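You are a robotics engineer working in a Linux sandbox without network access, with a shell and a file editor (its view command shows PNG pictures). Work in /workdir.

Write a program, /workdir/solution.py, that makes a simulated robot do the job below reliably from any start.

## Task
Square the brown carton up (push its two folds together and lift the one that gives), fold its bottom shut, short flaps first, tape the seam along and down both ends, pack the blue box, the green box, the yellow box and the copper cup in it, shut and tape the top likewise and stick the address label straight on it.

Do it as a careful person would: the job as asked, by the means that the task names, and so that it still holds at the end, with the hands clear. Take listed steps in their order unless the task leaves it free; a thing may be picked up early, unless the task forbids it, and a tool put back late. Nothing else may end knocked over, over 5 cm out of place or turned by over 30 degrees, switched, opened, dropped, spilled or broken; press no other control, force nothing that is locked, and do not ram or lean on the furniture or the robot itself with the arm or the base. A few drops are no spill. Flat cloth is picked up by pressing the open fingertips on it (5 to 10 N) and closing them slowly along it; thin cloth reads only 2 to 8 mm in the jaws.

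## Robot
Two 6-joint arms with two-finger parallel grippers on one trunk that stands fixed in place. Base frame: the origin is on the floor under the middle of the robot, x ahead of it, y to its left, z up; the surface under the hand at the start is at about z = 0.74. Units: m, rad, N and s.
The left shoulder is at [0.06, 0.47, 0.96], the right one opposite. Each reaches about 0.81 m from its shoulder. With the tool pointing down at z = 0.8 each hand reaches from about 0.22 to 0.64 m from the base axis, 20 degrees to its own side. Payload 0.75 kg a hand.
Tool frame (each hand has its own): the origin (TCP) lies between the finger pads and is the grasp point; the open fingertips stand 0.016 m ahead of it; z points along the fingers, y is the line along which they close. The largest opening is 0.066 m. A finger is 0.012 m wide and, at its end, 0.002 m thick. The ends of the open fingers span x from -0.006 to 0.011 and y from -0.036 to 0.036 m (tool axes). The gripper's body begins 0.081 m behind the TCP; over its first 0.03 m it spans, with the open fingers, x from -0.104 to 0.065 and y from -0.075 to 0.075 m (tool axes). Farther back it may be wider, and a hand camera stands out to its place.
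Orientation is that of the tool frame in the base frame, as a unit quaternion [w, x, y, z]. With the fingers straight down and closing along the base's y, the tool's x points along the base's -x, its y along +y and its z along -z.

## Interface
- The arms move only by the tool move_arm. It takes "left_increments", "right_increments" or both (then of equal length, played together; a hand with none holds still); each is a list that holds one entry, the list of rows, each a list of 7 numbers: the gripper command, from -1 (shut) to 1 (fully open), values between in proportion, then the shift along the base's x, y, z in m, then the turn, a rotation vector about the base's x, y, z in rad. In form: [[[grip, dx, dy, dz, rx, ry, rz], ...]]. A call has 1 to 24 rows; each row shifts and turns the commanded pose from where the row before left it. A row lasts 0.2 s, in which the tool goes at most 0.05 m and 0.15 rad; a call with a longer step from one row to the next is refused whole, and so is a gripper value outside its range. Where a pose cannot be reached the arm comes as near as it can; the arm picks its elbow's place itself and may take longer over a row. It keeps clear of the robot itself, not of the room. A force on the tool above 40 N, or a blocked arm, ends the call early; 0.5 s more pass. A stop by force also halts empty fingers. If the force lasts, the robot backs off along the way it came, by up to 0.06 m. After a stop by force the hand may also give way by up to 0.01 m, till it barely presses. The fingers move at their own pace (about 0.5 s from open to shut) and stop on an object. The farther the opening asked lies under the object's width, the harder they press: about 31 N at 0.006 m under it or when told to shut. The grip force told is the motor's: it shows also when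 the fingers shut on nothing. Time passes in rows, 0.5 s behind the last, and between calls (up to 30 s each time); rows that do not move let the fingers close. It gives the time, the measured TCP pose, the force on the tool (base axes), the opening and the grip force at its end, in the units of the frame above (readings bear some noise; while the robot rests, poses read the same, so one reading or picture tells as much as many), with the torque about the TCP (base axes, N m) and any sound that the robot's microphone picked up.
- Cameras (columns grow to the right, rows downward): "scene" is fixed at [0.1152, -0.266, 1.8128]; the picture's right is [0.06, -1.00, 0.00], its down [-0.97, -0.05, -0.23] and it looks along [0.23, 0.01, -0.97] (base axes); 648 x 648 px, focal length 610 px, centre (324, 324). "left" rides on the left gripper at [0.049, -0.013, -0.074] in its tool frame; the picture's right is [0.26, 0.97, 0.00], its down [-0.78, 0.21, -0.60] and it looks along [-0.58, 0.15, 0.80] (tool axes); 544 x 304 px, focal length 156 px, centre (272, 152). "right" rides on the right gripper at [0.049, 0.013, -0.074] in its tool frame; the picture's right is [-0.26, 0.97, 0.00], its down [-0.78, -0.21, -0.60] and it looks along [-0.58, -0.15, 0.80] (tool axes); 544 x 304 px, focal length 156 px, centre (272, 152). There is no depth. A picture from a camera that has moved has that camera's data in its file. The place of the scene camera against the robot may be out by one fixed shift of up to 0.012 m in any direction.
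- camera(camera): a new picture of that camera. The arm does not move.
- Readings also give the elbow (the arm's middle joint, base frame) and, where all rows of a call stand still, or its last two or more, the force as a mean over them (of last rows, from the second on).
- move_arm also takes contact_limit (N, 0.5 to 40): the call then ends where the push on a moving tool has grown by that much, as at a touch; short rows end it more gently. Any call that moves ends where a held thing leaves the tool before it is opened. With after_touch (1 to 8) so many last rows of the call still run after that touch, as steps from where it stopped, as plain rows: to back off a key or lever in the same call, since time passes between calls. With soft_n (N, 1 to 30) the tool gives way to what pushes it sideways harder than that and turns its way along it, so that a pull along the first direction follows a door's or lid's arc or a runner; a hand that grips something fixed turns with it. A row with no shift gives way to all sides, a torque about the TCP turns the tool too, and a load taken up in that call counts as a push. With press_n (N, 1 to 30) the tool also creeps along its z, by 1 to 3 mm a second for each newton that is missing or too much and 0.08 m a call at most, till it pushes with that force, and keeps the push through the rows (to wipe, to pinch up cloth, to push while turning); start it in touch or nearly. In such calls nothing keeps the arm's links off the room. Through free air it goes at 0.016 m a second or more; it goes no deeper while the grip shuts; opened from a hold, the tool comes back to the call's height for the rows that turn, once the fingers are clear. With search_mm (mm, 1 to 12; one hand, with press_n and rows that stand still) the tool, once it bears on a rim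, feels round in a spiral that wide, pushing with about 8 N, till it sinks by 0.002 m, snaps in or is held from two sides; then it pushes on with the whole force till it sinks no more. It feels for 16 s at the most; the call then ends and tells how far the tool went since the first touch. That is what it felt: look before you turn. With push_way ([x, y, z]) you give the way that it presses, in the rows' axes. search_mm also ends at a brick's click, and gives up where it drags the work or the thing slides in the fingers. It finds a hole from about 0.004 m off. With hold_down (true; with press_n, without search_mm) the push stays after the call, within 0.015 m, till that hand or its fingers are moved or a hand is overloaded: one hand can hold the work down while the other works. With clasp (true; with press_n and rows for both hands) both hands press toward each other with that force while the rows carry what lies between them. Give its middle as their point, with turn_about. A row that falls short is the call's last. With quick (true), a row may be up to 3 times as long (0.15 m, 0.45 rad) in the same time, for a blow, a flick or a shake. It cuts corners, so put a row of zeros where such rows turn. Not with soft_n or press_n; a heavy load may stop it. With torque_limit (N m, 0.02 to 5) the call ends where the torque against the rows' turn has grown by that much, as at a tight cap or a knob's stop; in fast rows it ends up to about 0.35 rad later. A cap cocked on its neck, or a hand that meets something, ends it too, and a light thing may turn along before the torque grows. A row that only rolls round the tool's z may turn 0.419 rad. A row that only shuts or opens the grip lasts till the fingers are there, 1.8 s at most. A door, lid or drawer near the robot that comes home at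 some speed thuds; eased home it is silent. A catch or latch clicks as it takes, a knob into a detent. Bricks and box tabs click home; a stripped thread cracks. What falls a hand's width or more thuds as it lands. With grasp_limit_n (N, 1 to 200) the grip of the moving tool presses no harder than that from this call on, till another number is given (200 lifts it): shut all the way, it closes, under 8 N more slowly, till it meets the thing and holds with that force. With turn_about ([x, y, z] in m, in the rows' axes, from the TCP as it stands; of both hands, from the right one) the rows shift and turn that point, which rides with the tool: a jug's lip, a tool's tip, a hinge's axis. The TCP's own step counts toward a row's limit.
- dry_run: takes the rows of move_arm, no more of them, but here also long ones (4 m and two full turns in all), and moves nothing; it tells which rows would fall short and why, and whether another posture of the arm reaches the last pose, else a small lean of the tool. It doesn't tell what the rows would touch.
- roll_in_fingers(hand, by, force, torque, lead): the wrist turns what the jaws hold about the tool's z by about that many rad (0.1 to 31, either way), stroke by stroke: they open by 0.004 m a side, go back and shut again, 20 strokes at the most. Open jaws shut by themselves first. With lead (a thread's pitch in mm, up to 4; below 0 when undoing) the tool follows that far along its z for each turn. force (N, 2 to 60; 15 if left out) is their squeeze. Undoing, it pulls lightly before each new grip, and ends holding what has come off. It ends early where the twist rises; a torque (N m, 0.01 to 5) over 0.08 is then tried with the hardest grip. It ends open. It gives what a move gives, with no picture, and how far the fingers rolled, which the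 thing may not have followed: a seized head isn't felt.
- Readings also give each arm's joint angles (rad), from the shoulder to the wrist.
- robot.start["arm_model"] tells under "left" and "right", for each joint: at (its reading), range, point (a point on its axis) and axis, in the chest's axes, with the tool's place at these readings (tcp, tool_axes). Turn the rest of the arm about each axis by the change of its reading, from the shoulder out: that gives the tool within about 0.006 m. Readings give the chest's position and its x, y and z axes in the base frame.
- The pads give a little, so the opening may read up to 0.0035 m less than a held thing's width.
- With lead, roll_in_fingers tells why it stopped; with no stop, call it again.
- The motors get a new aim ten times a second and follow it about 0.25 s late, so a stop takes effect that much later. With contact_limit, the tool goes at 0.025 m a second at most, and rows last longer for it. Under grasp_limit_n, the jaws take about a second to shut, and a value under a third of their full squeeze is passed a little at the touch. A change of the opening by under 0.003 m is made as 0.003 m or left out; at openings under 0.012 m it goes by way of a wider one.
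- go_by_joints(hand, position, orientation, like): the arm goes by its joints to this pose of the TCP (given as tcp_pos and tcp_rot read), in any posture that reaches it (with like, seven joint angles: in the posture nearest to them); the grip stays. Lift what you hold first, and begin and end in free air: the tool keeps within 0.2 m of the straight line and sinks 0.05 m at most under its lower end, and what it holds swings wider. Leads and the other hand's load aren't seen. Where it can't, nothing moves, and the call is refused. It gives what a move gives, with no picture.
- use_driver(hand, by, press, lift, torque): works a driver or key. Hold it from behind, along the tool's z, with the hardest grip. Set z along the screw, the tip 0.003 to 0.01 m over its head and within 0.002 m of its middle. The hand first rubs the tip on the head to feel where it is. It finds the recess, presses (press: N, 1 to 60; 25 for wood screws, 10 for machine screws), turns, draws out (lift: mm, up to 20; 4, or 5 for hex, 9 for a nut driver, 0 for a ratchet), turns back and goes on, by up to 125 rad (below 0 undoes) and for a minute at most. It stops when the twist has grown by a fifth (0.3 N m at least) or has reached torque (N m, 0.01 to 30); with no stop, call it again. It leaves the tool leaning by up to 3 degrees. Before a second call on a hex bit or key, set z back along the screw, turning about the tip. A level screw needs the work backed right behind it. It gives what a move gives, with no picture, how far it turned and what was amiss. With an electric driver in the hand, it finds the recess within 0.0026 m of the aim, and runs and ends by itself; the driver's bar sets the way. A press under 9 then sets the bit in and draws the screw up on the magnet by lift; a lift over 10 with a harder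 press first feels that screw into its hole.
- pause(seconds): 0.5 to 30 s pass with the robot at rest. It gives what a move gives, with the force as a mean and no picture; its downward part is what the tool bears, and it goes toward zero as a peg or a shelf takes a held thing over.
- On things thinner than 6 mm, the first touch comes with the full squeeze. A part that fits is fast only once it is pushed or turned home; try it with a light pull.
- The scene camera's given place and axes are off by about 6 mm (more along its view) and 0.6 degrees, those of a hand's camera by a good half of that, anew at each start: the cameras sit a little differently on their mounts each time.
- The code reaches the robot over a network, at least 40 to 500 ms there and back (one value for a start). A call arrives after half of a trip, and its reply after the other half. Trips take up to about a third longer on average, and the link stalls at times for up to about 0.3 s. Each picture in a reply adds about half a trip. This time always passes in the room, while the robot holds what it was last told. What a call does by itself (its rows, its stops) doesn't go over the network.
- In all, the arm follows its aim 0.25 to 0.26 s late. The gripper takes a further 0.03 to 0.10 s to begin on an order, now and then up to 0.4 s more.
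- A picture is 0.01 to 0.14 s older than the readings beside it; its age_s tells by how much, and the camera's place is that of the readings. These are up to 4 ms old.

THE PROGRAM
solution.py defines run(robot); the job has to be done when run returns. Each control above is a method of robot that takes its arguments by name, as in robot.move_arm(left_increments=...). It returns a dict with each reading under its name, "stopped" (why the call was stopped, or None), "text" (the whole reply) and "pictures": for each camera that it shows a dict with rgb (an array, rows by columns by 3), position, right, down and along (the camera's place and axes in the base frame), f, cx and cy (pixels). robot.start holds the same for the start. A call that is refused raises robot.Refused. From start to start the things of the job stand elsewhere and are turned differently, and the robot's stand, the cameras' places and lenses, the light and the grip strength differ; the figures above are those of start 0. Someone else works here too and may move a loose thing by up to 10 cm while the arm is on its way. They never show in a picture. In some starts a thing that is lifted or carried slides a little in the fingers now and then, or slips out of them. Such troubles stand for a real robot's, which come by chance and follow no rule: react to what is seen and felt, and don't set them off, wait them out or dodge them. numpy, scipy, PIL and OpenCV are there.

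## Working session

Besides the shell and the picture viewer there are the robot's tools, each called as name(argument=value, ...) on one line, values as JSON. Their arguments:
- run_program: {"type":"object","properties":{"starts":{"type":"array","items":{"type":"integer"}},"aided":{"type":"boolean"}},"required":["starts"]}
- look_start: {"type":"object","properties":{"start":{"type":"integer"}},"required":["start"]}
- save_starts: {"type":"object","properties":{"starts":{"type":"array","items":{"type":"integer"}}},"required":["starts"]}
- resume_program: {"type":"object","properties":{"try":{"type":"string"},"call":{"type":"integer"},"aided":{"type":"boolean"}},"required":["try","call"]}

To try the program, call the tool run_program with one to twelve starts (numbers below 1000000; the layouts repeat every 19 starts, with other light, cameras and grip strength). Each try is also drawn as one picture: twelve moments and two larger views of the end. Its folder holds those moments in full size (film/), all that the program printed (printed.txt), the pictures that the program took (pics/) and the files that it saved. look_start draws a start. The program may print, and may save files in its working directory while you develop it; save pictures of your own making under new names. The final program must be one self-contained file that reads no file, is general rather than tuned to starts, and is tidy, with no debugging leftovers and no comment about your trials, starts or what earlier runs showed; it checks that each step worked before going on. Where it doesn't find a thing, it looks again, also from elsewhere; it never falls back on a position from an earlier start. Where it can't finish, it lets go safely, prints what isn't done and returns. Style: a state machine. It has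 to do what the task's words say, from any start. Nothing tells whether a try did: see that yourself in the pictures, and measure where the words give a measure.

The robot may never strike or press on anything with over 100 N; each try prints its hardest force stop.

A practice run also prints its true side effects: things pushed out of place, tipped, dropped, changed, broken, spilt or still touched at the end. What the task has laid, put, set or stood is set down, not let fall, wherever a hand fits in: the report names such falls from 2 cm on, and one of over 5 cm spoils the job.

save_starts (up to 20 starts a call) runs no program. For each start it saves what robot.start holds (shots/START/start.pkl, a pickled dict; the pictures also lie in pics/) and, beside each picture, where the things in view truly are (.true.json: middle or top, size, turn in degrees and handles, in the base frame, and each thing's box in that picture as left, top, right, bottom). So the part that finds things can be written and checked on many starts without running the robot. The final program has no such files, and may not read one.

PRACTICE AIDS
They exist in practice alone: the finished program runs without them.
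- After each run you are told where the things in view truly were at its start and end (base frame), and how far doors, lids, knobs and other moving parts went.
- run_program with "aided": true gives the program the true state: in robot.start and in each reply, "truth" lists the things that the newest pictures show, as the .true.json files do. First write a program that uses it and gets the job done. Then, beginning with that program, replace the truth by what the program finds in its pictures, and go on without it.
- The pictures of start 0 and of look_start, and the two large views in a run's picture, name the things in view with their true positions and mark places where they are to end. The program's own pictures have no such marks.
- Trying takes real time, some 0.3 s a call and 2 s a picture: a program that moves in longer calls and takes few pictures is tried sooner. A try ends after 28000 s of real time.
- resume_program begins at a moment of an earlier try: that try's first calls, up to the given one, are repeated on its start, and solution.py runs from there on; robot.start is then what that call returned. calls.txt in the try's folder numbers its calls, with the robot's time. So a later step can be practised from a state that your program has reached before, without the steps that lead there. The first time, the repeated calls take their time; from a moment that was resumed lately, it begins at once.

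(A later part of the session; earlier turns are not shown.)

```bash
cd /workdir; cat src/58_squaring.py src/60_turning.py
```

```text
# ---------------------------------------------------------------- squaring

# Angles of the walls: they gape enough for a finger; the fold has been cracked; the fence must go; they stay square after.
GAPING, CRACKED, FENCE_UNTIL, OVERBENT = 11, 54, 85, 135
LIFT_ANGLES = (2, 6, 10, 14, 18, 24, 32, 42, 54, 66, 76, 85, 95, 105, 115, 125, 135)
FENCE_GAP = 0.005
# While the walls rise the hands take the carton to the right by the shift, so that it has room to lean over to the left.
SHIFT_FROM = 42
Squaring = namedtuple("Squaring", "place frame shift fence lifter")


def table_frame(carton):
    """For the carton on its front wall: the frame on the table under the left fold, with x towards the right fold."""
    return planar(*apply(carton.T, X * -INNER_LENGTH / 2)[:2], bearing(carton.T[:3, 0]))


def angles_between(low, high):
    return [angle for angle in LIFT_ANGLES if low < angle <= high]


def shifted(T, shift, angle):
    return moved(T, shift * np.interp(angle, (SHIFT_FROM, FENCE_UNTIL), (0, 1)))


def lifter_pose(frame, angle, flip, overdrive=0.0, astride=True):
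    """The open right hand at the right fold, at an angle (degrees) of the walls. It is either astride the fold,
    with one finger beside the wall and the other just over the top, or has a fingertip in the crease."""
    tilt, below = (22, 0.015) if astride else (15, 0.0005)
    R = leaning(-X, rad(tilt)) @ turn(Z * flip * math.pi / 2)
    fold = vec(INNER_LENGTH + INNER_WIDTH * math.cos(rad(angle)), 0, CARD + INNER_WIDTH * math.sin(rad(angle)))
    outwards = np.interp(angle, (2, 90), (0, CARD)) - below * math.tan(rad(min(tilt, 90 - angle)))
    tip = fold + vec(outwards - overdrive, 0, -below)
    return frame @ tips_at(tip + R[:, 1] * np.sign(R[2, 1]) * FULL_OPENING / 2, R)


def plan_fence(arm, carton, frame, shift, solids):
    """How the shut left hand stands on the table as a stop for the left fold: first with the edge of its fingertips
    as high as the crease, so that a push opens the fold, then leaning back out of the wall's way."""
    paths, costs = [], []
    risen = Solids(carton.as_if(angle=rad(FENCE_UNTIL)).boxes())
    for skew, tilt in itertools.product(rad([0, -15, 15, -30, 30, -45, 45]), rad([45, 52, 58])):
        first, last = (frame @ tips_at(X * -FENCE_GAP + Z * 0.01 * math.sin(lean) - R @ X * -0.0055, R)
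                       for lean in (tilt if deg(carton.angle) > GAPING else rad(20), tilt) for R in [leaning(heading(skew), lean)])
        if arm.hand_gap(last, risen, 0) > 0.008:
            paths.append([moved(first, Z * 0.05), first, last, moved(last, shift),
                          moved(last, shift + Z * 0.06 - last[:3, 2] * 0.015 - frame[:3, 0] * 0.05)])
            costs.append(0.4 * abs(skew) + 0.3 * tilt)
    return arm.choose(paths, np.array(costs), solids, 0)


def plan_lifter(arm, carton, frame, shift, solids):
    start, paths = deg(carton.angle), []
    for flip in (1, -1):
        behind = lifter_pose(frame, start, flip, -0.01, start > GAPING)
        paths.append([moved(behind, Z * 0.06), behind]
                     + [shifted(lifter_pose(frame, angle, flip), shift, angle) for angle in angles_between(max(start, GAPING), OVERBENT)])
    return arm.choose(paths, 0, solids, FULL_OPENING)


def plan_squaring(body, carton, solids, least):
    """How the hands raise the walls, with no fence if these stand high enough; None if no plan scores the least."""
    needs_fence = carton.angle < rad(62)
    shifts = [flat(carton.T[:3, 0]) * far for far in ((0, 0.02, 0.04, 0.06, 0.08) if carton.angle < rad(SHIFT_FROM) else [0])]
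    gaps = [min(solids.gap(carton.as_if(moved(carton.T, shift), rad(OVERBENT)).boxes()), 0.017) for shift in shifts]
    shift = shifts[np.argmax(np.round(gaps, 3))]
    for aside in (0, -0.035) if max(gaps) > 0.011 + 0.02 * min(least, 0) else ():
        frame = table_frame(carton) @ pose(Y * aside)
        lifter = plan_lifter(body.right, carton, frame, shift, solids)
        fence = plan_fence(body.left, carton, frame, shift, solids) if lifter and needs_fence else None
        if lifter and lifter.score > least + 0.25 and (not needs_fence or fence and fence.score > least - 3 * abs(aside)):
            return Squaring(carton.T, frame, shift, fence, lifter)
    return None


def squaring_place(bench, solids):
    """The plan for the nearest pose of the carton in which it can be squared with ease, or else at all; or None."""
    body, carton = bench.body, bench.carton
    places = [resting(x, y, yaw, ON_FRONT) for x, y, yaw in itertools.product(
        np.arange(max(0.325, bench.near_edge + 0.09), 0.5, 0.015), np.arange(-0.26, 0.02, 0.01), rad(np.arange(-110, -69, 5)))]
    here = corners(carton.boxes())
    places.sort(key=lambda T: np.abs(apply(T @ np.linalg.inv(carton.T), here) - here).mean())
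    places = [T for T in places if solids.gap(carton.as_if(T).boxes()) > 0.004]
    for least, margin, step in (0.2, 0.012, 3), (0.1, 0.005, 1), (-0.1, 0.005, 1):
        def plan_at(T):
            return plan_squaring(body, carton.as_if(T, FLAT), solids, least)

        plan = plan_squaring(body, carton, solids, least - 0.1) or next((
            plan_at(T) for T in places[::step] if all(plan_at(moved(T, Y * off)) for off in (0, margin, -margin))
            and clear_path(carton, slide_path(carton, T), solids) > margin / 3), None)
        if plan:
            return plan
    return None


def squaring_room(bench, plan):
    """The boxes that the carton, on its way and when it rises, and the left arm take up."""
    carton = bench.carton
    return ([box for T in slide_path(carton, plan.place) for box in carton.as_if(T).boxes()]
            + carton.as_if(moved(plan.place, plan.shift), rad(OVERBENT)).boxes()
            + [box for q in (plan.fence.joints[1:4] if plan.fence else []) for box in bench.body.left.boxes(q)])


def crack_open(bench, frame, flip, fence):
    """Push the folds together with a fingertip in the crease, lift it and let it sink back; the tube then gapes.
    Any higher, the crease would close on the fingertip."""
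    body, arm, start, along = bench.body, bench.body.right, deg(bench.carton.angle), frame[:3, 0]
    for overdrive in (-0.013, -0.006, 0.002):
        body.go({arm: lifter_pose(frame, start, flip, overdrive, False)}, pace=0.003, fix=2, within=0.0007, loose=along)
    for angle in [start] + angles_between(start, CRACKED):
        overdrive = np.interp(angle, (2, 16, 24, 42), (0.01, 0.014, 0.012, 0.004))
        body.go({arm: lifter_pose(frame, angle, flip, overdrive, False)}, pace=0.008, fix=1, within=0.002, loose=along)
    body.go({body.left: moved(fence.poses[2], Z * -0.005)}, spin=0.06)
    for angle, overdrive in (42, 0), (30, -0.003), (20, -0.008), (18, -0.025):
        body.go({arm: lifter_pose(frame, angle, flip, overdrive, False)}, pace=0.01, fix=1, within=0.003)
    bench.carton.angle = rad(16)
    bench.glance()
    if deg(bench.carton.angle) < GAPING:
        raise Setback("the folds do not give")


def raise_walls(bench, plan):
    """Push the folds together, lift the right one and bend the walls past square for a while."""
    body, carton = bench.body, bench.carton
    left, right = body.arms
    _, frame, shift, fence, lifter = plan
    along, flip = frame[:3, 0], (1, -1)[lifter.index]
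    if fence:
        body.reach(left, fence, 0, bench.solids())
        body.go({left: moved(fence.poses[1], Z * 0.004)}, pace=0.01, fix=2)
        body.go({left: moved(fence.poses[1], Z * -0.003)}, pace=0.003, fix=1, loose=Z)
    body.reach(right, lifter, FULL_OPENING, bench.solids())
    bench.confirm(carton)
    body.go({right: moved(lifter.poses[1], Z * 0.004)}, pace=0.01, fix=2)
    if fence:
        frame, carton.T = moved(frame, -along * FENCE_GAP), moved(carton.T, -along * FENCE_GAP)
    if deg(carton.angle) <= GAPING:
        crack_open(bench, frame, flip, fence)
    start = deg(carton.angle)
    body.go({right: lifter_pose(frame, start, flip, -0.012)}, pace=0.01, fix=2, within=0.002)
    for angle in [start] + angles_between(start, FENCE_UNTIL):
        lifted = shifted(lifter_pose(frame, angle, flip, np.interp(angle, (24, 54), (0.01, 0.004))), shift, angle)
        if angle > SHIFT_FROM and shift.any():
            body.go({right: lifted, left: shifted(fence.poses[2], shift, angle)}, pace=0.008)
            body.go({left: left.aim}, fix=1, within=0.002, loose=Z)
        body.go({right: lifted}, pace=0.008, fix=1, within=0.002, loose=along)
    frame, carton.T, carton.angle = moved(frame, shift), moved(carton.T, shift), max(carton.angle, rad(FENCE_UNTIL))
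    body.press(right, -Z, 10, wait=10, hold_down=True)
    if fence:
        body.go({left: fence.poses[4]})
        bench.park(left)
    arc = angles_between(deg(carton.angle), OVERBENT)
    body.press(right, -Z, 10, [lifter_pose(frame, angle, flip, 0.004) for angle in arc], wait=1, pace=0.004, hold_down=True)
    body.call("pause", seconds=20)
    for angle in arc[-2::-1] + [FENCE_UNTIL]:
        body.go({right: lifter_pose(frame, angle, flip, -0.004)}, pace=0.012, fix=1, within=0.003)
    body.go({right: [moved(right.aim, along * 0.02 + Z * height) for height in (0.006, 0.065)]}, fix=1, within=0.005)
# ---------------------------------------------------------------- moving and turning the carton

CLASP_OPENING, CLASP_SQUEEZE = 0.04, 0.011
PINCH_OPENING = 0.05


def carton_path(carton, goal, held, hop, late=0.0):
    """Poses of the carton, led by its point held, to the goal. If it is to rest on another face there, the edge
    between the two faces is drawn to its last place while that point rises over it; then it rolls over this edge.
    The share late of the drawing is left for the roll."""
    start = carton.T
    down, new_down = -start[2, :3], -goal[2, :3]
    rolls = abs(down @ new_down) < 0.5
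    edge, axis, peak = held, X, 0.0
    if rolls:
        points = corners(carton.shape())
        edge, axis = sum(d * (points @ d).max() for d in (down, new_down)), goal[:3, :3] @ np.cross(new_down, down)
        peak = math.atan2((edge - held) @ new_down, (edge - held) @ down)
    first, last, yaw = apply(start, edge), apply(goal, edge), wrap(bearing(start[:3, 0]) - bearing(goal[:3, 0]))

    def rolled(angle):
        return swung(goal, last, axis * (angle - math.pi / 2)) if rolls else goal

    path = [start]
    for part in np.linspace(0, 1, 2 + int(max(peak / 0.18, abs(yaw) / 0.25, np.linalg.norm(last - first) / 0.04))):
        to_go = 1 - part ** (2 if rolls else 1)
        path.append(moved(swung(rolled(peak * part), last, Z * yaw * to_go), flat(first - last) * (late + (1 - late) * to_go) + Z * hop))
    if rolls:
        path += [moved(rolled(peak + (math.pi / 2 - peak) * part), flat(first - last) * late * (1 - part) + Z * (hop + (0.003 - hop) * part))
                 for part in (0.25, 0.5, 0.75, 1)]
    return np.array(path + [goal])


def clear_path(carton, path, solids):
    """Least distance between the carton, all along the path, and the solids."""
    return solids.gap([box for T in path[1:] for box in placed(T, carton.shape())])


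def flap_grips(arm, carton, flap):
    """Tool poses in the carton's frame that pinch the edge of the long flap with this frame, and their costs."""
    own, grips, costs = Solids(carton.shape()), [], []
    for slant, place, flip in itertools.product(rad(np.arange(-60, 61, 15)), (-0.07, -0.035, 0, 0.035, 0.07), (1, -1)):
        grips.append(flap @ pose((place, 0, FLAP - 0.01), axes(-Z * math.cos(slant) + X * math.sin(slant), y=flip * Y)))
        costs.append(0.15 * abs(slant) + 3 * abs(place))
    free = arm.hand_gap(np.array(grips), own, PINCH_OPENING) > 0.008
    return np.array(grips)[free], np.array(costs)[free]


def plan_pinch(arm, carton, goal, solids):
    """How one hand takes a long flap and leads the carton to the goal, and the carton's path; None if it cannot.
    To be stood up, it is taken by its upper flap, which bends outwards under the load."""
    lying, end, plans = carton.way in (ON_FRONT, ON_BACK), carton.upper_end, []
    for side in [int(np.sign(carton.T[2, 1]))] if lying else [1, -1]:
        path = carton_path(carton, goal, LONG_HINGE * vec(0, side, end), 0.01 if lying else 0.002)
        if clear_path(carton, path, solids) > 0.004:
            flap = carton.flap(True, end, side) @ pose(R=turn(X * end * rad(-12) * lying))
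            grips, costs = flap_grips(arm, carton, flap)
            away = pose(flap[:3, 2] * 0.04)
            choice = arm.choose(np.concatenate([[path[0] @ away], path, [goal @ away]])[None] @ grips[:, None], costs, solids, PINCH_OPENING)
            plans += [(choice, path)] if choice else []
    return max(plans, key=lambda plan: plan[0].score, default=None)


def pinch_and_lead(bench, arm, choice, goal):
    body = bench.body
    body.reach(arm, choice, PINCH_OPENING, bench.solids())
    bench.confirm(bench.carton)
    body.go({arm: choice.poses[1]}, pace=0.012, fix=2, within=0.0015)
    body.grip(arm, 0)
    if arm.width < 0.0008:
        raise Setback("the flap is not between the fingers")
    for T in choice.poses[2:-1]:
        body.go({arm: T}, pace=0.015, fix=1, within=0.002)
    bench.carton.T = goal
    body.grip(arm, PINCH_OPENING)
    body.go({arm: choice.poses[-1]}, fix=1, within=0.005)


def plan_clasp(arm, carton, path, held, solids):
    """How the fingertips of one hand press on an end wall, at the height of the point held, all along the carton's path."""
    own, paths, costs = Solids(carton.shape()), [], []
    wall = carton.wall(False, np.sign(carton.T[1, 0] * arm.shoulder[1]))
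    out = wall[:3, 1]
    for slant, round_, flip in itertools.product(rad([10, 20, 30, 40]), rad(np.arange(0, 360, 15)), (1, -1)):
        across = turn(out * round_) @ Z
        R = axes(-out * math.cos(slant) + across * math.sin(slant), y=flip * np.cross(out, across))
        grip = pose(apply(wall, Y * CARD / 2) + held - R @ vec(0.011 if R[:, 0] @ out < 0 else -0.006, 0, 0.016), R)
        if arm.hand_gap(grip, own, CLASP_OPENING) > 0.006:
            apart = moved(grip, out * 0.025)
            paths.append(np.concatenate([[path[0] @ apart], path @ grip, [path[-1] @ apart]]))
            costs.append(0.6 * slant)
    return arm.choose(paths, np.array(costs), solids, CLASP_OPENING)


def clasp_and_lead(bench, plan, goal):
    body = bench.body

    def axis(i):
        return unit(plan[body.left].poses[i, :3, 3] - plan[body.right].poses[i, :3, 3])

    def hands(i, gap):
        return {arm: moved(choice.poses[i], -arm.sign * gap * axis(i)) for arm, choice in plan.items()}

    for arm, choice in plan.items():
        body.reach(arm, choice, CLASP_OPENING, bench.solids())
    bench.confirm(bench.carton)
    body.go(hands(1, 0.012), fix=1)
    body.go(hands(1, 0.003), pace=0.005, fix=1, within=0.0015)
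    for i in range(1, len(plan[body.left].poses) - 1):
        body.go(hands(i, -CLASP_SQUEEZE), pace=0.008, fix=1, within=0.002, loose=axis(i))
    bench.carton.T = goal
    body.go(hands(-2, 0.008), pace=0.005)
    body.go(hands(-1, 0.005), pace=0.01, fix=1, within=0.004)


def swept(carton, path, plan):
    """The boxes that the carton and the arms take up on their way."""
    return ([box for T in path for box in placed(T, carton.shape())]
            + [box for arm, choice in plan.items() for q in choice.joints for box in arm.boxes(q)])


def lay_on_side(bench):
    """Roll the carton, between both hands, from its legs onto a long wall, with its open end towards the robot."""
    body, carton, solids = bench.body, bench.carton, bench.solids(bench.carton, *bench.items)
    now, goals, best = bearing(carton.T[:3, 0]), [], (0, None)
    for x, y, yaw in itertools.product(np.arange(0.33, 0.5, 0.02), np.arange(-0.26, -0.11, 0.03), rad([-45, -55, -65, -75, -88])):
        both = [resting(x, y, now + wrap(yaw - now, math.pi), way) for way in (ON_FRONT, ON_BACK)]
        goals.append(max(both, key=lambda T: T[0, 2]))
    goals.sort(key=lambda T: np.linalg.norm(T[:2, 3] - carton.T[:2, 3]) + 0.1 * abs(wrap(bearing(T[:3, 0]) - now)))
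    for late, goal in itertools.product((0, 0.3, 0.55), goals):
        if best[0] > (0.3 if late else 0.6):
            break
        held = goal[2, :3] * 0.035
        path, lying = carton_path(carton, goal, held, 0.006, late), carton.as_if(goal)
        room = clear_path(carton, path, solids)
        if room < 0.004 or corners(lying.boxes())[:, 0].min() < bench.near_edge - 0.03:
            continue
        plan = {body.left: plan_clasp(body.left, carton, path, held, solids)}
        if least_score(plan.values()) > best[0]:
            plan[body.right] = plan_clasp(body.right, carton, path, held, solids)
        score = min(least_score(plan.values()), room / 0.02)
        if score > best[0] and any(plan_pinch(body.right, lying, T, solids) for T in standing_near(lying, UPRIGHT)):
            best = (score, (path, plan))
    if best[1] is None:
        raise Setback("there is no room to turn the carton over")
    path, plan = best[1]
    if not clear_one(bench, swept(carton, path, plan)):
        clasp_and_lead(bench, plan, path[-1])


def standing_near(carton, way):
    """Poses near by in which the lying carton could be stood up."""
    x, y = carton.T[:2, 3]
    return [resting(x + dx, y + dy, bearing(carton.T[:3, 0]) + spin, way)
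            for dx, dy, spin in itertools.product((-0.03, 0, -0.06, 0.03, 0.06), (0, -0.04, 0.04), rad([0, 20, -20])) if x + dx > 0.33]


def best_places(bench, way, yaws, worth):
    """Poses in which the carton could rest that way with its seam at the yaws (degrees), and their worth.
    The best come first: those that are near and amid other good ones."""
    carton, solids = bench.carton, bench.solids(bench.carton, *bench.items)
    now = bearing(carton.T[:3, 0])
    spans = np.arange(max(0.32, bench.near_edge + 0.08), 0.5, 0.02), np.arange(-0.3, -0.05, 0.02), rad(yaws)
    poses = [resting(x, y, now + wrap(yaw - now, math.pi), way) for x, y, yaw in itertools.product(*spans)]
    scores = np.array([max(worth(carton.as_if(T), solids), 0) if solids.gap(placed(T, carton.shape())) > 0.012 else 0 for T in poses])
    around = uniform_filter(scores.reshape([len(span) for span in spans]), 3, mode=("constant", "constant", "nearest")).ravel()
    rank = np.minimum(scores, around) - np.array([np.linalg.norm(T[:2, 3] - carton.T[:2, 3]) for T in poses]) / 2
    return [(scores[i], poses[i]) for i in np.argsort(-rank) if scores[i] > 0]


def bring(bench, way, yaws, worth):
    """True if the carton rests that way where worth(carton, solids) is good enough; if not, take a step towards that."""
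    body, carton, solids = bench.body, bench.carton, bench.solids(bench.carton, *bench.items)
    present = worth(carton, solids) if carton.way == way else -np.inf
    if present > 0.45:
        return True
    if {carton.way, way} == {BOTTOM_UP, UPRIGHT}:
        lay_on_side(bench)
        return False
    anywhere = [(0, T) for T in standing_near(carton, way) if carton.way != way]
    for score, goal in best_places(bench, way, yaws, worth) + anywhere:
        if present > max(score - 0.2, 0):
            return True
        if carton.shut:
            if slide(bench, body.right, carton, goal):
                return False
            continue
        for arm in (body.right, body.left):
            plan = plan_pinch(arm, carton, goal, solids)
            if plan and plan[0].score > 0.3:
                choice, path = plan
                if not clear_one(bench, swept(carton, path, {arm: choice})):
                    pinch_and_lead(bench, arm, choice, goal)
                return False
    raise Setback("the carton cannot be brought to a place to work at")
```

```bash
cd /workdir; cat src/62_flaps.py src/65_taping.py
```

```text
# ---------------------------------------------------------------- folding flaps

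# The way of the shut fingertips round a short flap's hinge: inwards, upwards and their tilt. The card springs back
# by some 60 degrees, so the flap is bent that far into the carton.
SHORT_STROKE = [(-0.035, 0.11, 45), (-0.03, 0.04, 45), (-0.005, 0.048, 45), (0.02, 0.043, 45), (0.03, 0.02, 45),
                (0.031, 0.001, 43), (0.027, -0.014, 36), (0.023, -0.017, 30), (0.02, -0.02, 24), (0.0175, -0.023, 18),
                (0.024, -0.004, 28), (0.012, 0.045, 32), (-0.02, 0.11, 35)]
DEEPEST = 9
STRADDLE, HOLDING_DOWN = 0.053, 15
# Long flaps that lean in by more than this are shut by the left hand alone.
CREASED = rad(46)


def plan_short_flaps(body, carton, solids):
    plan = {}
    for arm in body.arms:
        out, hinge = X * arm.sign, X * arm.sign * SHORT_HINGE[0] + Z * (SHORT_HINGE - LONG_HINGE)
        path = [carton.seam_frame @ tips_at(hinge - out * inwards + Z * up, leaning(-out, rad(tilt))) for inwards, up, tilt in SHORT_STROKE]
        plan[arm] = arm.choose([path], 0, solids, 0)
    return plan


def fold_short_flaps(bench, plan):
    """Both hands fold the two short flaps at once, so that the carton stays where it is."""
    body = bench.body
    for arm, choice in plan.items():
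        body.reach(arm, choice, 0, bench.solids())
    bench.confirm(bench.carton)
    body.go({arm: choice.poses[1] for arm, choice in plan.items()}, fix=1, within=0.002)
    for i in range(2, len(SHORT_STROKE)):
        step = body.move if DEEPEST - 1 <= i <= DEEPEST + 1 else body.go
        step({arm: choice.poses[i] for arm, choice in plan.items()},
             pace=0.006 if i <= DEEPEST else 0.015, spin=0.04, fix=int(i != DEEPEST or not bench.carton.rigid), within=0.0015)
    bench.carton.set_flaps(bench.carton.short, SQUARE)


def far_tip_at(frame, point, R, opening):
    """The tool pose that has the open fingertip on the far side of the seam's frame at a point."""
    return frame @ tips_at(point - R[:, 1] * np.sign(R[1, 1]) * opening / 2, R)


def long_stroke(side, along, angles):
    """The way of a fingertip round a long flap's hinge."""
    return [vec(along, side * (LONG_HINGE[1] - 0.05 * math.sin(angle) + 0.005 * math.cos(angle)),
                0.05 * math.cos(angle) + 0.003 * math.sin(angle)) for angle in rad(angles)]


def plan_long_flaps(body, carton, solids):
    """A flap is too stiff to be folded unless the other hand stops the carton. The left hand takes the far flap between
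    its fingers; the right folds the near flap with one finger, so that the other ends beside the wall; then the left
    folds the far flap and ends astride the seam."""
    frame, tilts = carton.seam_frame, rad([38, 44, 50, 58])
    far = [vec(-0.055, HALF_WIDTH + 0.022, height) for height in (0.115, 0.026)] + [vec(-0.055, HALF_WIDTH + 0.002, 0.024)]
    far += long_stroke(1, -0.055, [15, 35, 55, 70, 80, 90])
    near = long_stroke(-1, -0.033, [-30, -10, 15, 35, 55, 70, 80, 90])
    near = [near[0] + Z * 0.075, *near, near[-1] + vec(0, -0.06, 0.06), near[-1] + vec(0, -0.06, 0.11)]
    far = [[far_tip_at(frame, tip, leaning(heading(rad(-18)), tilt), STRADDLE) for tip in far] for tilt in tilts]
    near = [[far_tip_at(frame, tip, leaning(heading(rad(115)), tilt) @ turn(Z * rad(-60)), FULL_OPENING) for tip in near] for tilt in rad([30, 20])]
    return {body.left: body.left.choose(far, 0.4 * np.abs(tilts - tilts[1]), solids, STRADDLE),
            body.right: body.right.choose(near, 0, solids, FULL_OPENING)}


def fold_long_flaps(bench, plan):
    """Shut the long flaps and leave the left hand on them."""
    body, carton = bench.body, bench.carton
    left, right = body.arms
    far, near = plan[left].poses, plan[right].poses
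    body.reach(left, plan[left], STRADDLE, bench.solids())
    if carton.least_bend > CREASED:
        body.go({left: moved(far[-1], Z * 0.06)}, fix=2, within=0.002)
        bench.confirm(carton)
        body.go({left: far[-1]}, pace=0.006, fix=2, within=0.002)
        body.press(left, -Z, HOLDING_DOWN, wait=8, hold_down=True)
    else:
        body.reach(right, plan[right], FULL_OPENING, bench.solids())
        bench.confirm(carton)
        for goals in zip(far[1:3], near[1:3]):
            body.go(dict(zip(body.arms, goals)), pace=0.012, fix=2, within=0.0015)
        for goals in [(far[2], T) for T in near[3:-2]] + [(T, near[-3]) for T in far[3:]]:
            body.go(dict(zip(body.arms, goals)), pace=0.006, fix=2, within=0.002)
        body.press(left, -Z, HOLDING_DOWN, wait=8, hold_down=True)
        body.go({right: list(near[-2:])})
    carton.set_flaps(carton.long, rad(30))
    bench.park(right)
    bench.fit_flaps()
    if not carton.shut:
        raise Setback("a long flap has sprung up")
# ---------------------------------------------------------------- taping

GUN_GRIP = pose((-0.092, HANDLE[1], 0.006), axes(-Z, x=X))
GUN_PIVOT = vec(0.003, 0, 0.013)
GUN_NOSE = vec(0.1535, 0, -0.029)
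GUN_OPENING, BRACE_OPENING = 0.05, 0.03
# The gun swings nose down between the fingers, by this much when it is right for taping.
GUN_SWING = rad(46)
GUN_BALLS = np.array([(x, HANDLE[1], 0, 0.016) for x in (-0.14, -0.11, -0.08, -0.05)]
                     + [(*ROLL + heading(angle) * 0.026, 0.034) for angle in rad(range(0, 360, 45))]
                     + [(0.11, -0.03, 0, 0.03)] + [(*ROLLER + Z * z, 0.015) for z in (-0.015, 0.015)])
# Places of the roller: along the seam, over it, and how far the gun leans the way it goes.
WALL_LEAN, END_LEAN, TAB = -25, 72, 0.04
ON_WALL, ON_TOP = HALF_LENGTH + 0.012, CARD / 2 + 0.012
UP_THE_WALL = [(ON_WALL + 0.015, 0.05, -10), (ON_WALL + 0.006, -TAB - 0.008, WALL_LEAN), (ON_WALL, -TAB - 0.008, WALL_LEAN),
               (ON_WALL, -0.004, WALL_LEAN)]
ONTO_THE_TOP = [(ON_WALL + 0.006, 0.035, -22), (0.106, ON_TOP + 0.008, -5)]
ALONG_THE_TOP = [(along, ON_TOP, -5) for along in (0.065, 0.015, -0.025, -0.06, -0.107)]
DOWN_THE_WALL = [(-0.11, 0.035, 20), (-ON_WALL - 0.01, 0.028, END_LEAN), (-ON_WALL - 0.01, 0.012, END_LEAN),
                 (-ON_WALL - 0.007, 0.003, END_LEAN), (-ON_WALL, -TAB, END_LEAN)]
CUT_OFF = [(-ON_WALL - 0.025, -0.035, 45), (-ON_WALL - 0.045, 0.055, 20), (-0.1, 0.08, 0)]


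def gun_in_hand(swing):
    return swung(np.linalg.inv(GUN_GRIP), GUN_PIVOT, -Y * swing)


ANY_HOLD = [gun_in_hand(swing) for swing in rad(range(30, 111, 10))]


def gun_balls(hold):
    return np.column_stack([apply(hold, GUN_BALLS[:, :3]), GUN_BALLS[:, 3]])


def roller_pose(frame, hold, along, height, lean):
    """The tool pose that has the roller at a place in the seam's frame."""
    R = turn(-Y * rad(lean)) @ axes(-Y, x=-Z)
    return frame @ pose(vec(along, 0, height) - R @ ROLLER, R) @ np.linalg.inv(hold)


def plan_gun(arm, gun, solids):
    """How the hand takes the gun by its handle and raises it, its nose on the table till it hangs."""
    paths, costs = [], []
    for skew, share, lean in itertools.product(rad([0, 5, -5, 10, -10, 15, -15]), (0, 0.2, 0.4, 0.7), rad([0, 8, 16])):
        T, path = swung(gun.T, apply(gun.T, GUN_GRIP[:3, 3]), Z * skew), []
        for rise in rad([0, 5, 15, 30, 44]):
            tool = swung(T @ GUN_GRIP, apply(T, GUN_NOSE), T[:3, 1] * rise)
            path.append(swung(tool, tool[:3, 3], T[:3, 1] * (max(lean - rise / 2, 0) - rise * (1 + share))))
        paths.append([moved(path[0], Z * 0.07), *path, moved(path[-1], Z * 0.13 - T[:3, 0] * 0.02)])
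        costs.append(2 * abs(skew) + 0.3 * share + 0.5 * lean)
    return arm.choose(paths, np.array(costs), solids, GUN_OPENING, ways=(False,))


def plan_taping(body, carton, solids, lenient=False):
    """The way of the gun, and how the left hand braces the carton from the side while the gun passes."""
    frame, hold, paths, costs = carton.seam_frame, gun_in_hand(GUN_SWING), [], []
    path = [roller_pose(frame, hold, *place) for place in UP_THE_WALL + ONTO_THE_TOP + ALONG_THE_TOP + DOWN_THE_WALL + CUT_OFF]
    taping = body.right.choose([path], 0, solids, 2 * HANDLE_HALF[1], ways=(False,), load=gun_balls(hold))
    if taping is None and not lenient:
        return {body.right: None}
    passing = Solids(box for q in body.right.inverse(np.array(path[8:]), False)[0] for box in body.right.boxes(q, gun_balls(hold)))
    for along, skew, tilt in itertools.product((-0.06, -0.035, -0.01), rad([-45, -55, -65]), rad([55, 68])):
        down = frame @ tips_at(vec(along, 0.06, 0.006), leaning(heading(skew), tilt))
        paths.append([moved(down, Z * 0.04), down])
        costs.append(0.2 * (tilt - rad(55)) + 2 * abs(along + 0.035))
    return {body.right: taping, body.left: body.left.choose(paths, np.array(costs), solids + passing.boxes, BRACE_OPENING)}


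def swing_of(hold):
    return math.atan2(hold[2, 0], hold[0, 0])


def holds_gun(arm):
    return abs(arm.width - 2 * HANDLE_HALF[1]) < 0.005


def watch_gun(bench, guesses=()):
    """How the gun sits in the right hand, as its camera shows."""
    arm, gun, fits = bench.body.right, Gun(), []
    if not holds_gun(arm):
        raise Setback("the tape gun is not between the fingers")
    view = bench.look(arm)
    for guess in list(guesses) or [bench.gun.hold]:
        gun.T = arm.pose @ guess
        adjust([view], [gun], [pose_knob(gun, "T", arm.pose, (0.008, 0.002, 0.008, 0.05, 0.15, 0.05))], reaches=(16, 8, 4, 3))
        fits.append((view.agreement(gun, [])[0], np.linalg.inv(arm.pose) @ gun.T))
    share, hold = max(fits, key=lambda fit: fit[0])
    if share < 0.4:
        raise Setback("the tape gun is not seen in the hand")
    bench.gun.hold, arm.load = hold, gun_balls(hold)
    return hold


def take_gun(bench):
    body, arm, gun = bench.body, bench.body.right, bench.gun
    for looked in (False, True):
        choice = plan_gun(arm, gun, bench.solids(gun))
        if choice is None:
            raise Setback("the tape gun is out of reach")
        body.reach(arm, choice, GUN_OPENING, bench.solids())
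        if not looked and not bench.locate(gun, bench.look(arm)):
            raise Setback("the tape gun is not where it was")
    body.go({arm: moved(choice.poses[1], Z * 0.035)}, fix=2, within=0.002)
    body.go({arm: choice.poses[1]}, pace=0.012, fix=2, within=0.002)
    body.grip(arm, 0)
    if not holds_gun(arm):
        raise Setback("the tape gun is not between the fingers")
    gun.home, gun.T, arm.load = gun.T if gun.home is None else gun.home, None, gun_balls(gun_in_hand(rad(75)))
    body.go({arm: list(choice.poses[2:])}, pace=0.015)
    watch_gun(bench, ANY_HOLD)


def set_swing(bench):
    """Turn the gun between the fingers to the angle for taping: the hand tilts while the carton's near wall holds the nose back."""
    body, arm = bench.body, bench.body.right

    def beside_wall(swing, gap, height):
        hold = swung(bench.gun.hold, GUN_PIVOT, Y * (swing_of(bench.gun.hold) - swing))
        return roller_pose(bench.carton.seam_frame @ pose(Y * (GUN_NOSE[2] - HALF_WIDTH - gap)), hold, 0.06, height, 0)

    body.travel(arm, arm.inverse(beside_wall(rad(70), 0.04, 0.04), False)[0], bench.solids(), gently=True)
    swing = swing_of(watch_gun(bench, ANY_HOLD))
    bench.glance()
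    body.go({arm: [beside_wall(swing, 0.03, 0.03), beside_wall(swing, 0.015, -0.025)]}, pace=0.01, spin=0.05, fix=1, within=0.003)
    wanted = GUN_SWING
    for _ in range(3):
        body.go({arm: beside_wall(wanted, 0, -0.025)}, pace=0.006, spin=0.04, fix=1, within=0.003)
        swing = swing_of(watch_gun(bench, ANY_HOLD))
        if swing < GUN_SWING + rad(3):
            break
        wanted -= min(swing - GUN_SWING, rad(6))
    body.go({arm: [beside_wall(swing, 0.02, -0.02), beside_wall(swing, 0.025, 0.05)]}, pace=0.01, spin=0.05)


def lay_gun(bench):
    """Lay the gun back where it was."""
    body, arm, gun = bench.body, bench.body.right, Gun()
    gun.T = bench.gun.home
    choice = plan_gun(arm, gun, bench.solids())
    if choice is None:
        raise Setback("the tape gun's place is out of reach")
    body.travel(arm, choice.joints[-1], bench.solids(), gently=True)
    for _ in range(4):
        nose = (arm.pose @ watch_gun(bench, ANY_HOLD))[:3, 0]
        steep = math.atan2(-nose[2], nose @ gun.T[:3, 0])
        if steep < rad(78):
            break
        body.go({arm: swung(arm.aim, arm.tip, gun.T[:3, 1] * (rad(72) - steep))}, spin=0.04)
    for T in choice.poses[-2:0:-1]:
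        body.move({arm: T}, pace=0.012, fix=1, within=0.004)
    bench.gun.T, arm.load = gun.T, NO_LOAD
    body.grip(arm, GUN_OPENING)
    body.go({arm: choice.poses[0]}, fix=1, within=0.005)


def tape_shows(view, carton, line):
    """For the points of a line in the seam's frame, whether the stronger colour of the tape is seen there."""
    points = line + np.array([-0.055, -0.008, 0.008, 0.055])[:, None, None] * Y
    colour = sample(view.hsv[..., 1], view.project(apply(carton.seam_frame, points)))
    return colour[1:3].mean(0) > np.median(colour[[0, 3]]) + 0.06


def seam_is_taped(view, carton):
    return carton.shut and tape_shows(view, carton, np.linspace((-0.104, 0, 0), (0.104, 0, 0), 27)).mean() > 0.9


def tab_length(bench, arm):
    """How far the tape reaches down the end wall that is on the side of this arm."""
    frame, end = bench.carton.seam_frame, X * arm.sign
    view = bench.peek(arm, apply(frame, end * HALF_LENGTH - Z * 0.03), frame[:3, :3] @ end)
    bench.park(arm)
    depths = np.arange(0.008, 0.06, 0.002)
    shows = tape_shows(view, bench.carton, end * HALF_LENGTH - depths[:, None] * Z)
    return depths[0] + 0.002 * np.count_nonzero(np.cumsum(~shows) < 3)


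class Strip:
    """One strip of tape, up one end wall, along the seam and down the other, laid while the left hand holds the flaps.
    The tape sticks where the roller presses, which is heard as a rip; between two such places it may span 5 cm."""

    def __init__(self, bench):
        self.bench, self.body, self.arm = bench, bench.body, bench.body.right
        self.frame = self.roller = None

    def look(self):
        """Find the carton, and the gun in the hand, anew: both give way under the roller's push."""
        self.bench.glance()
        self.frame = self.bench.carton.seam_frame
        self.roller = apply(np.linalg.inv(self.frame) @ self.arm.pose @ watch_gun(self.bench), ROLLER)

    def at(self, *places):
        return [roller_pose(self.frame, self.bench.gun.hold, *place) for place in places]

    def rips(self):
        heard, self.body.heard = self.body.heard, []
        if "snap" in heard:
            raise Setback("the tape has parted")
        return heard.count("rip")

    def roll(self, way, force, places, last=False):
        for i, T in enumerate(self.at(*places)):
            if not self.body.press(self.arm, way, force, [T], wait=2 if i else 8, hold_down=True):
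                raise Setback("the tape gun met something")
        if not (self.body.heard[:1] == ["rip"] if last else self.rips()):
            raise Setback("the tape does not run")

    def up_the_wall(self):
        """The gun is too springy sideways to be pushed on the wall by a shift; the hand twists it on."""
        body, arm = self.body, self.arm
        body.travel(arm, arm.inverse(self.at(UP_THE_WALL[0])[0], False)[0], self.bench.solids(), gently=True)
        self.look()
        body.go({arm: self.at(UP_THE_WALL[1])}, pace=0.01, fix=2, within=0.002)
        body.heard, twist = [], rad(9)
        for T in self.at(*UP_THE_WALL[2:]):
            while True:
                body.go({arm: swung(T, T[:3, 3], self.frame[:3, 1] * twist)}, pace=0.004, spin=0.03)
                body.call("pause", seconds=0.5)
                twist += rad(1.5)
                if self.rips():
                    break
                if twist > rad(20):
                    raise Setback("the tape does not take")
        body.go({arm: self.at(ONTO_THE_TOP[0])}, pace=0.004, spin=0.04, fix=1, within=0.004)

    def along_the_top(self):
        body, arm, left = self.body, self.arm, self.body.left
        self.look()
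        body.go({arm: self.at(ONTO_THE_TOP[1])}, pace=0.005, spin=0.05, fix=2, within=0.002)
        self.roll(-Z, 10, ALONG_THE_TOP[:1])
        self.look()
        self.roll(-Z, 10, ALONG_THE_TOP[1:2])
        brace = plan_taping(body, self.bench.carton, self.bench.solids(self.bench.carton), lenient=True)[left]
        if brace is None:
            raise Setback("the left hand cannot brace the carton")
        body.go({left: moved(left.aim, Z * 0.05)}, pace=0.01)
        left.opening = BRACE_OPENING
        body.go({left: brace.poses[0]}, fix=1, within=0.003)
        body.go({left: brace.poses[1]}, pace=0.01, fix=2, within=0.002)
        body.press(left, -Z, HOLDING_DOWN, wait=10, hold_down=True)
        for places in ALONG_THE_TOP[2:4], ALONG_THE_TOP[4:]:
            self.look()
            self.roll(-Z, 10, places)

    def down_the_wall(self):
        body, arm = self.body, self.arm
        body.go({arm: moved(arm.aim, Z * 0.035)}, pace=0.008)
        body.go({arm: self.at(*DOWN_THE_WALL[:2])}, pace=0.006, spin=0.05, fix=1, within=0.003)
        self.look()
        for T in self.at(*DOWN_THE_WALL[2:4]):
            body.go({arm: T}, pace=0.006, fix=2, within=0.002)
        self.rips()
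        self.roll(self.frame[:3, 0], 8, DOWN_THE_WALL[4:], last=True)

    def cut(self):
        """Draw the gun away till the tape parts on its blade."""
        body, arm = self.body, self.arm
        body.go({arm: self.at(*CUT_OFF[:2])}, pace=0.006, spin=0.05)
        body.go({body.left: moved(body.left.aim, Z * 0.05)}, pace=0.01)
        body.go({arm: self.at(CUT_OFF[2])}, spin=0.06)
        if "snap" not in body.heard:
            raise Setback("the tape is not cut")
```

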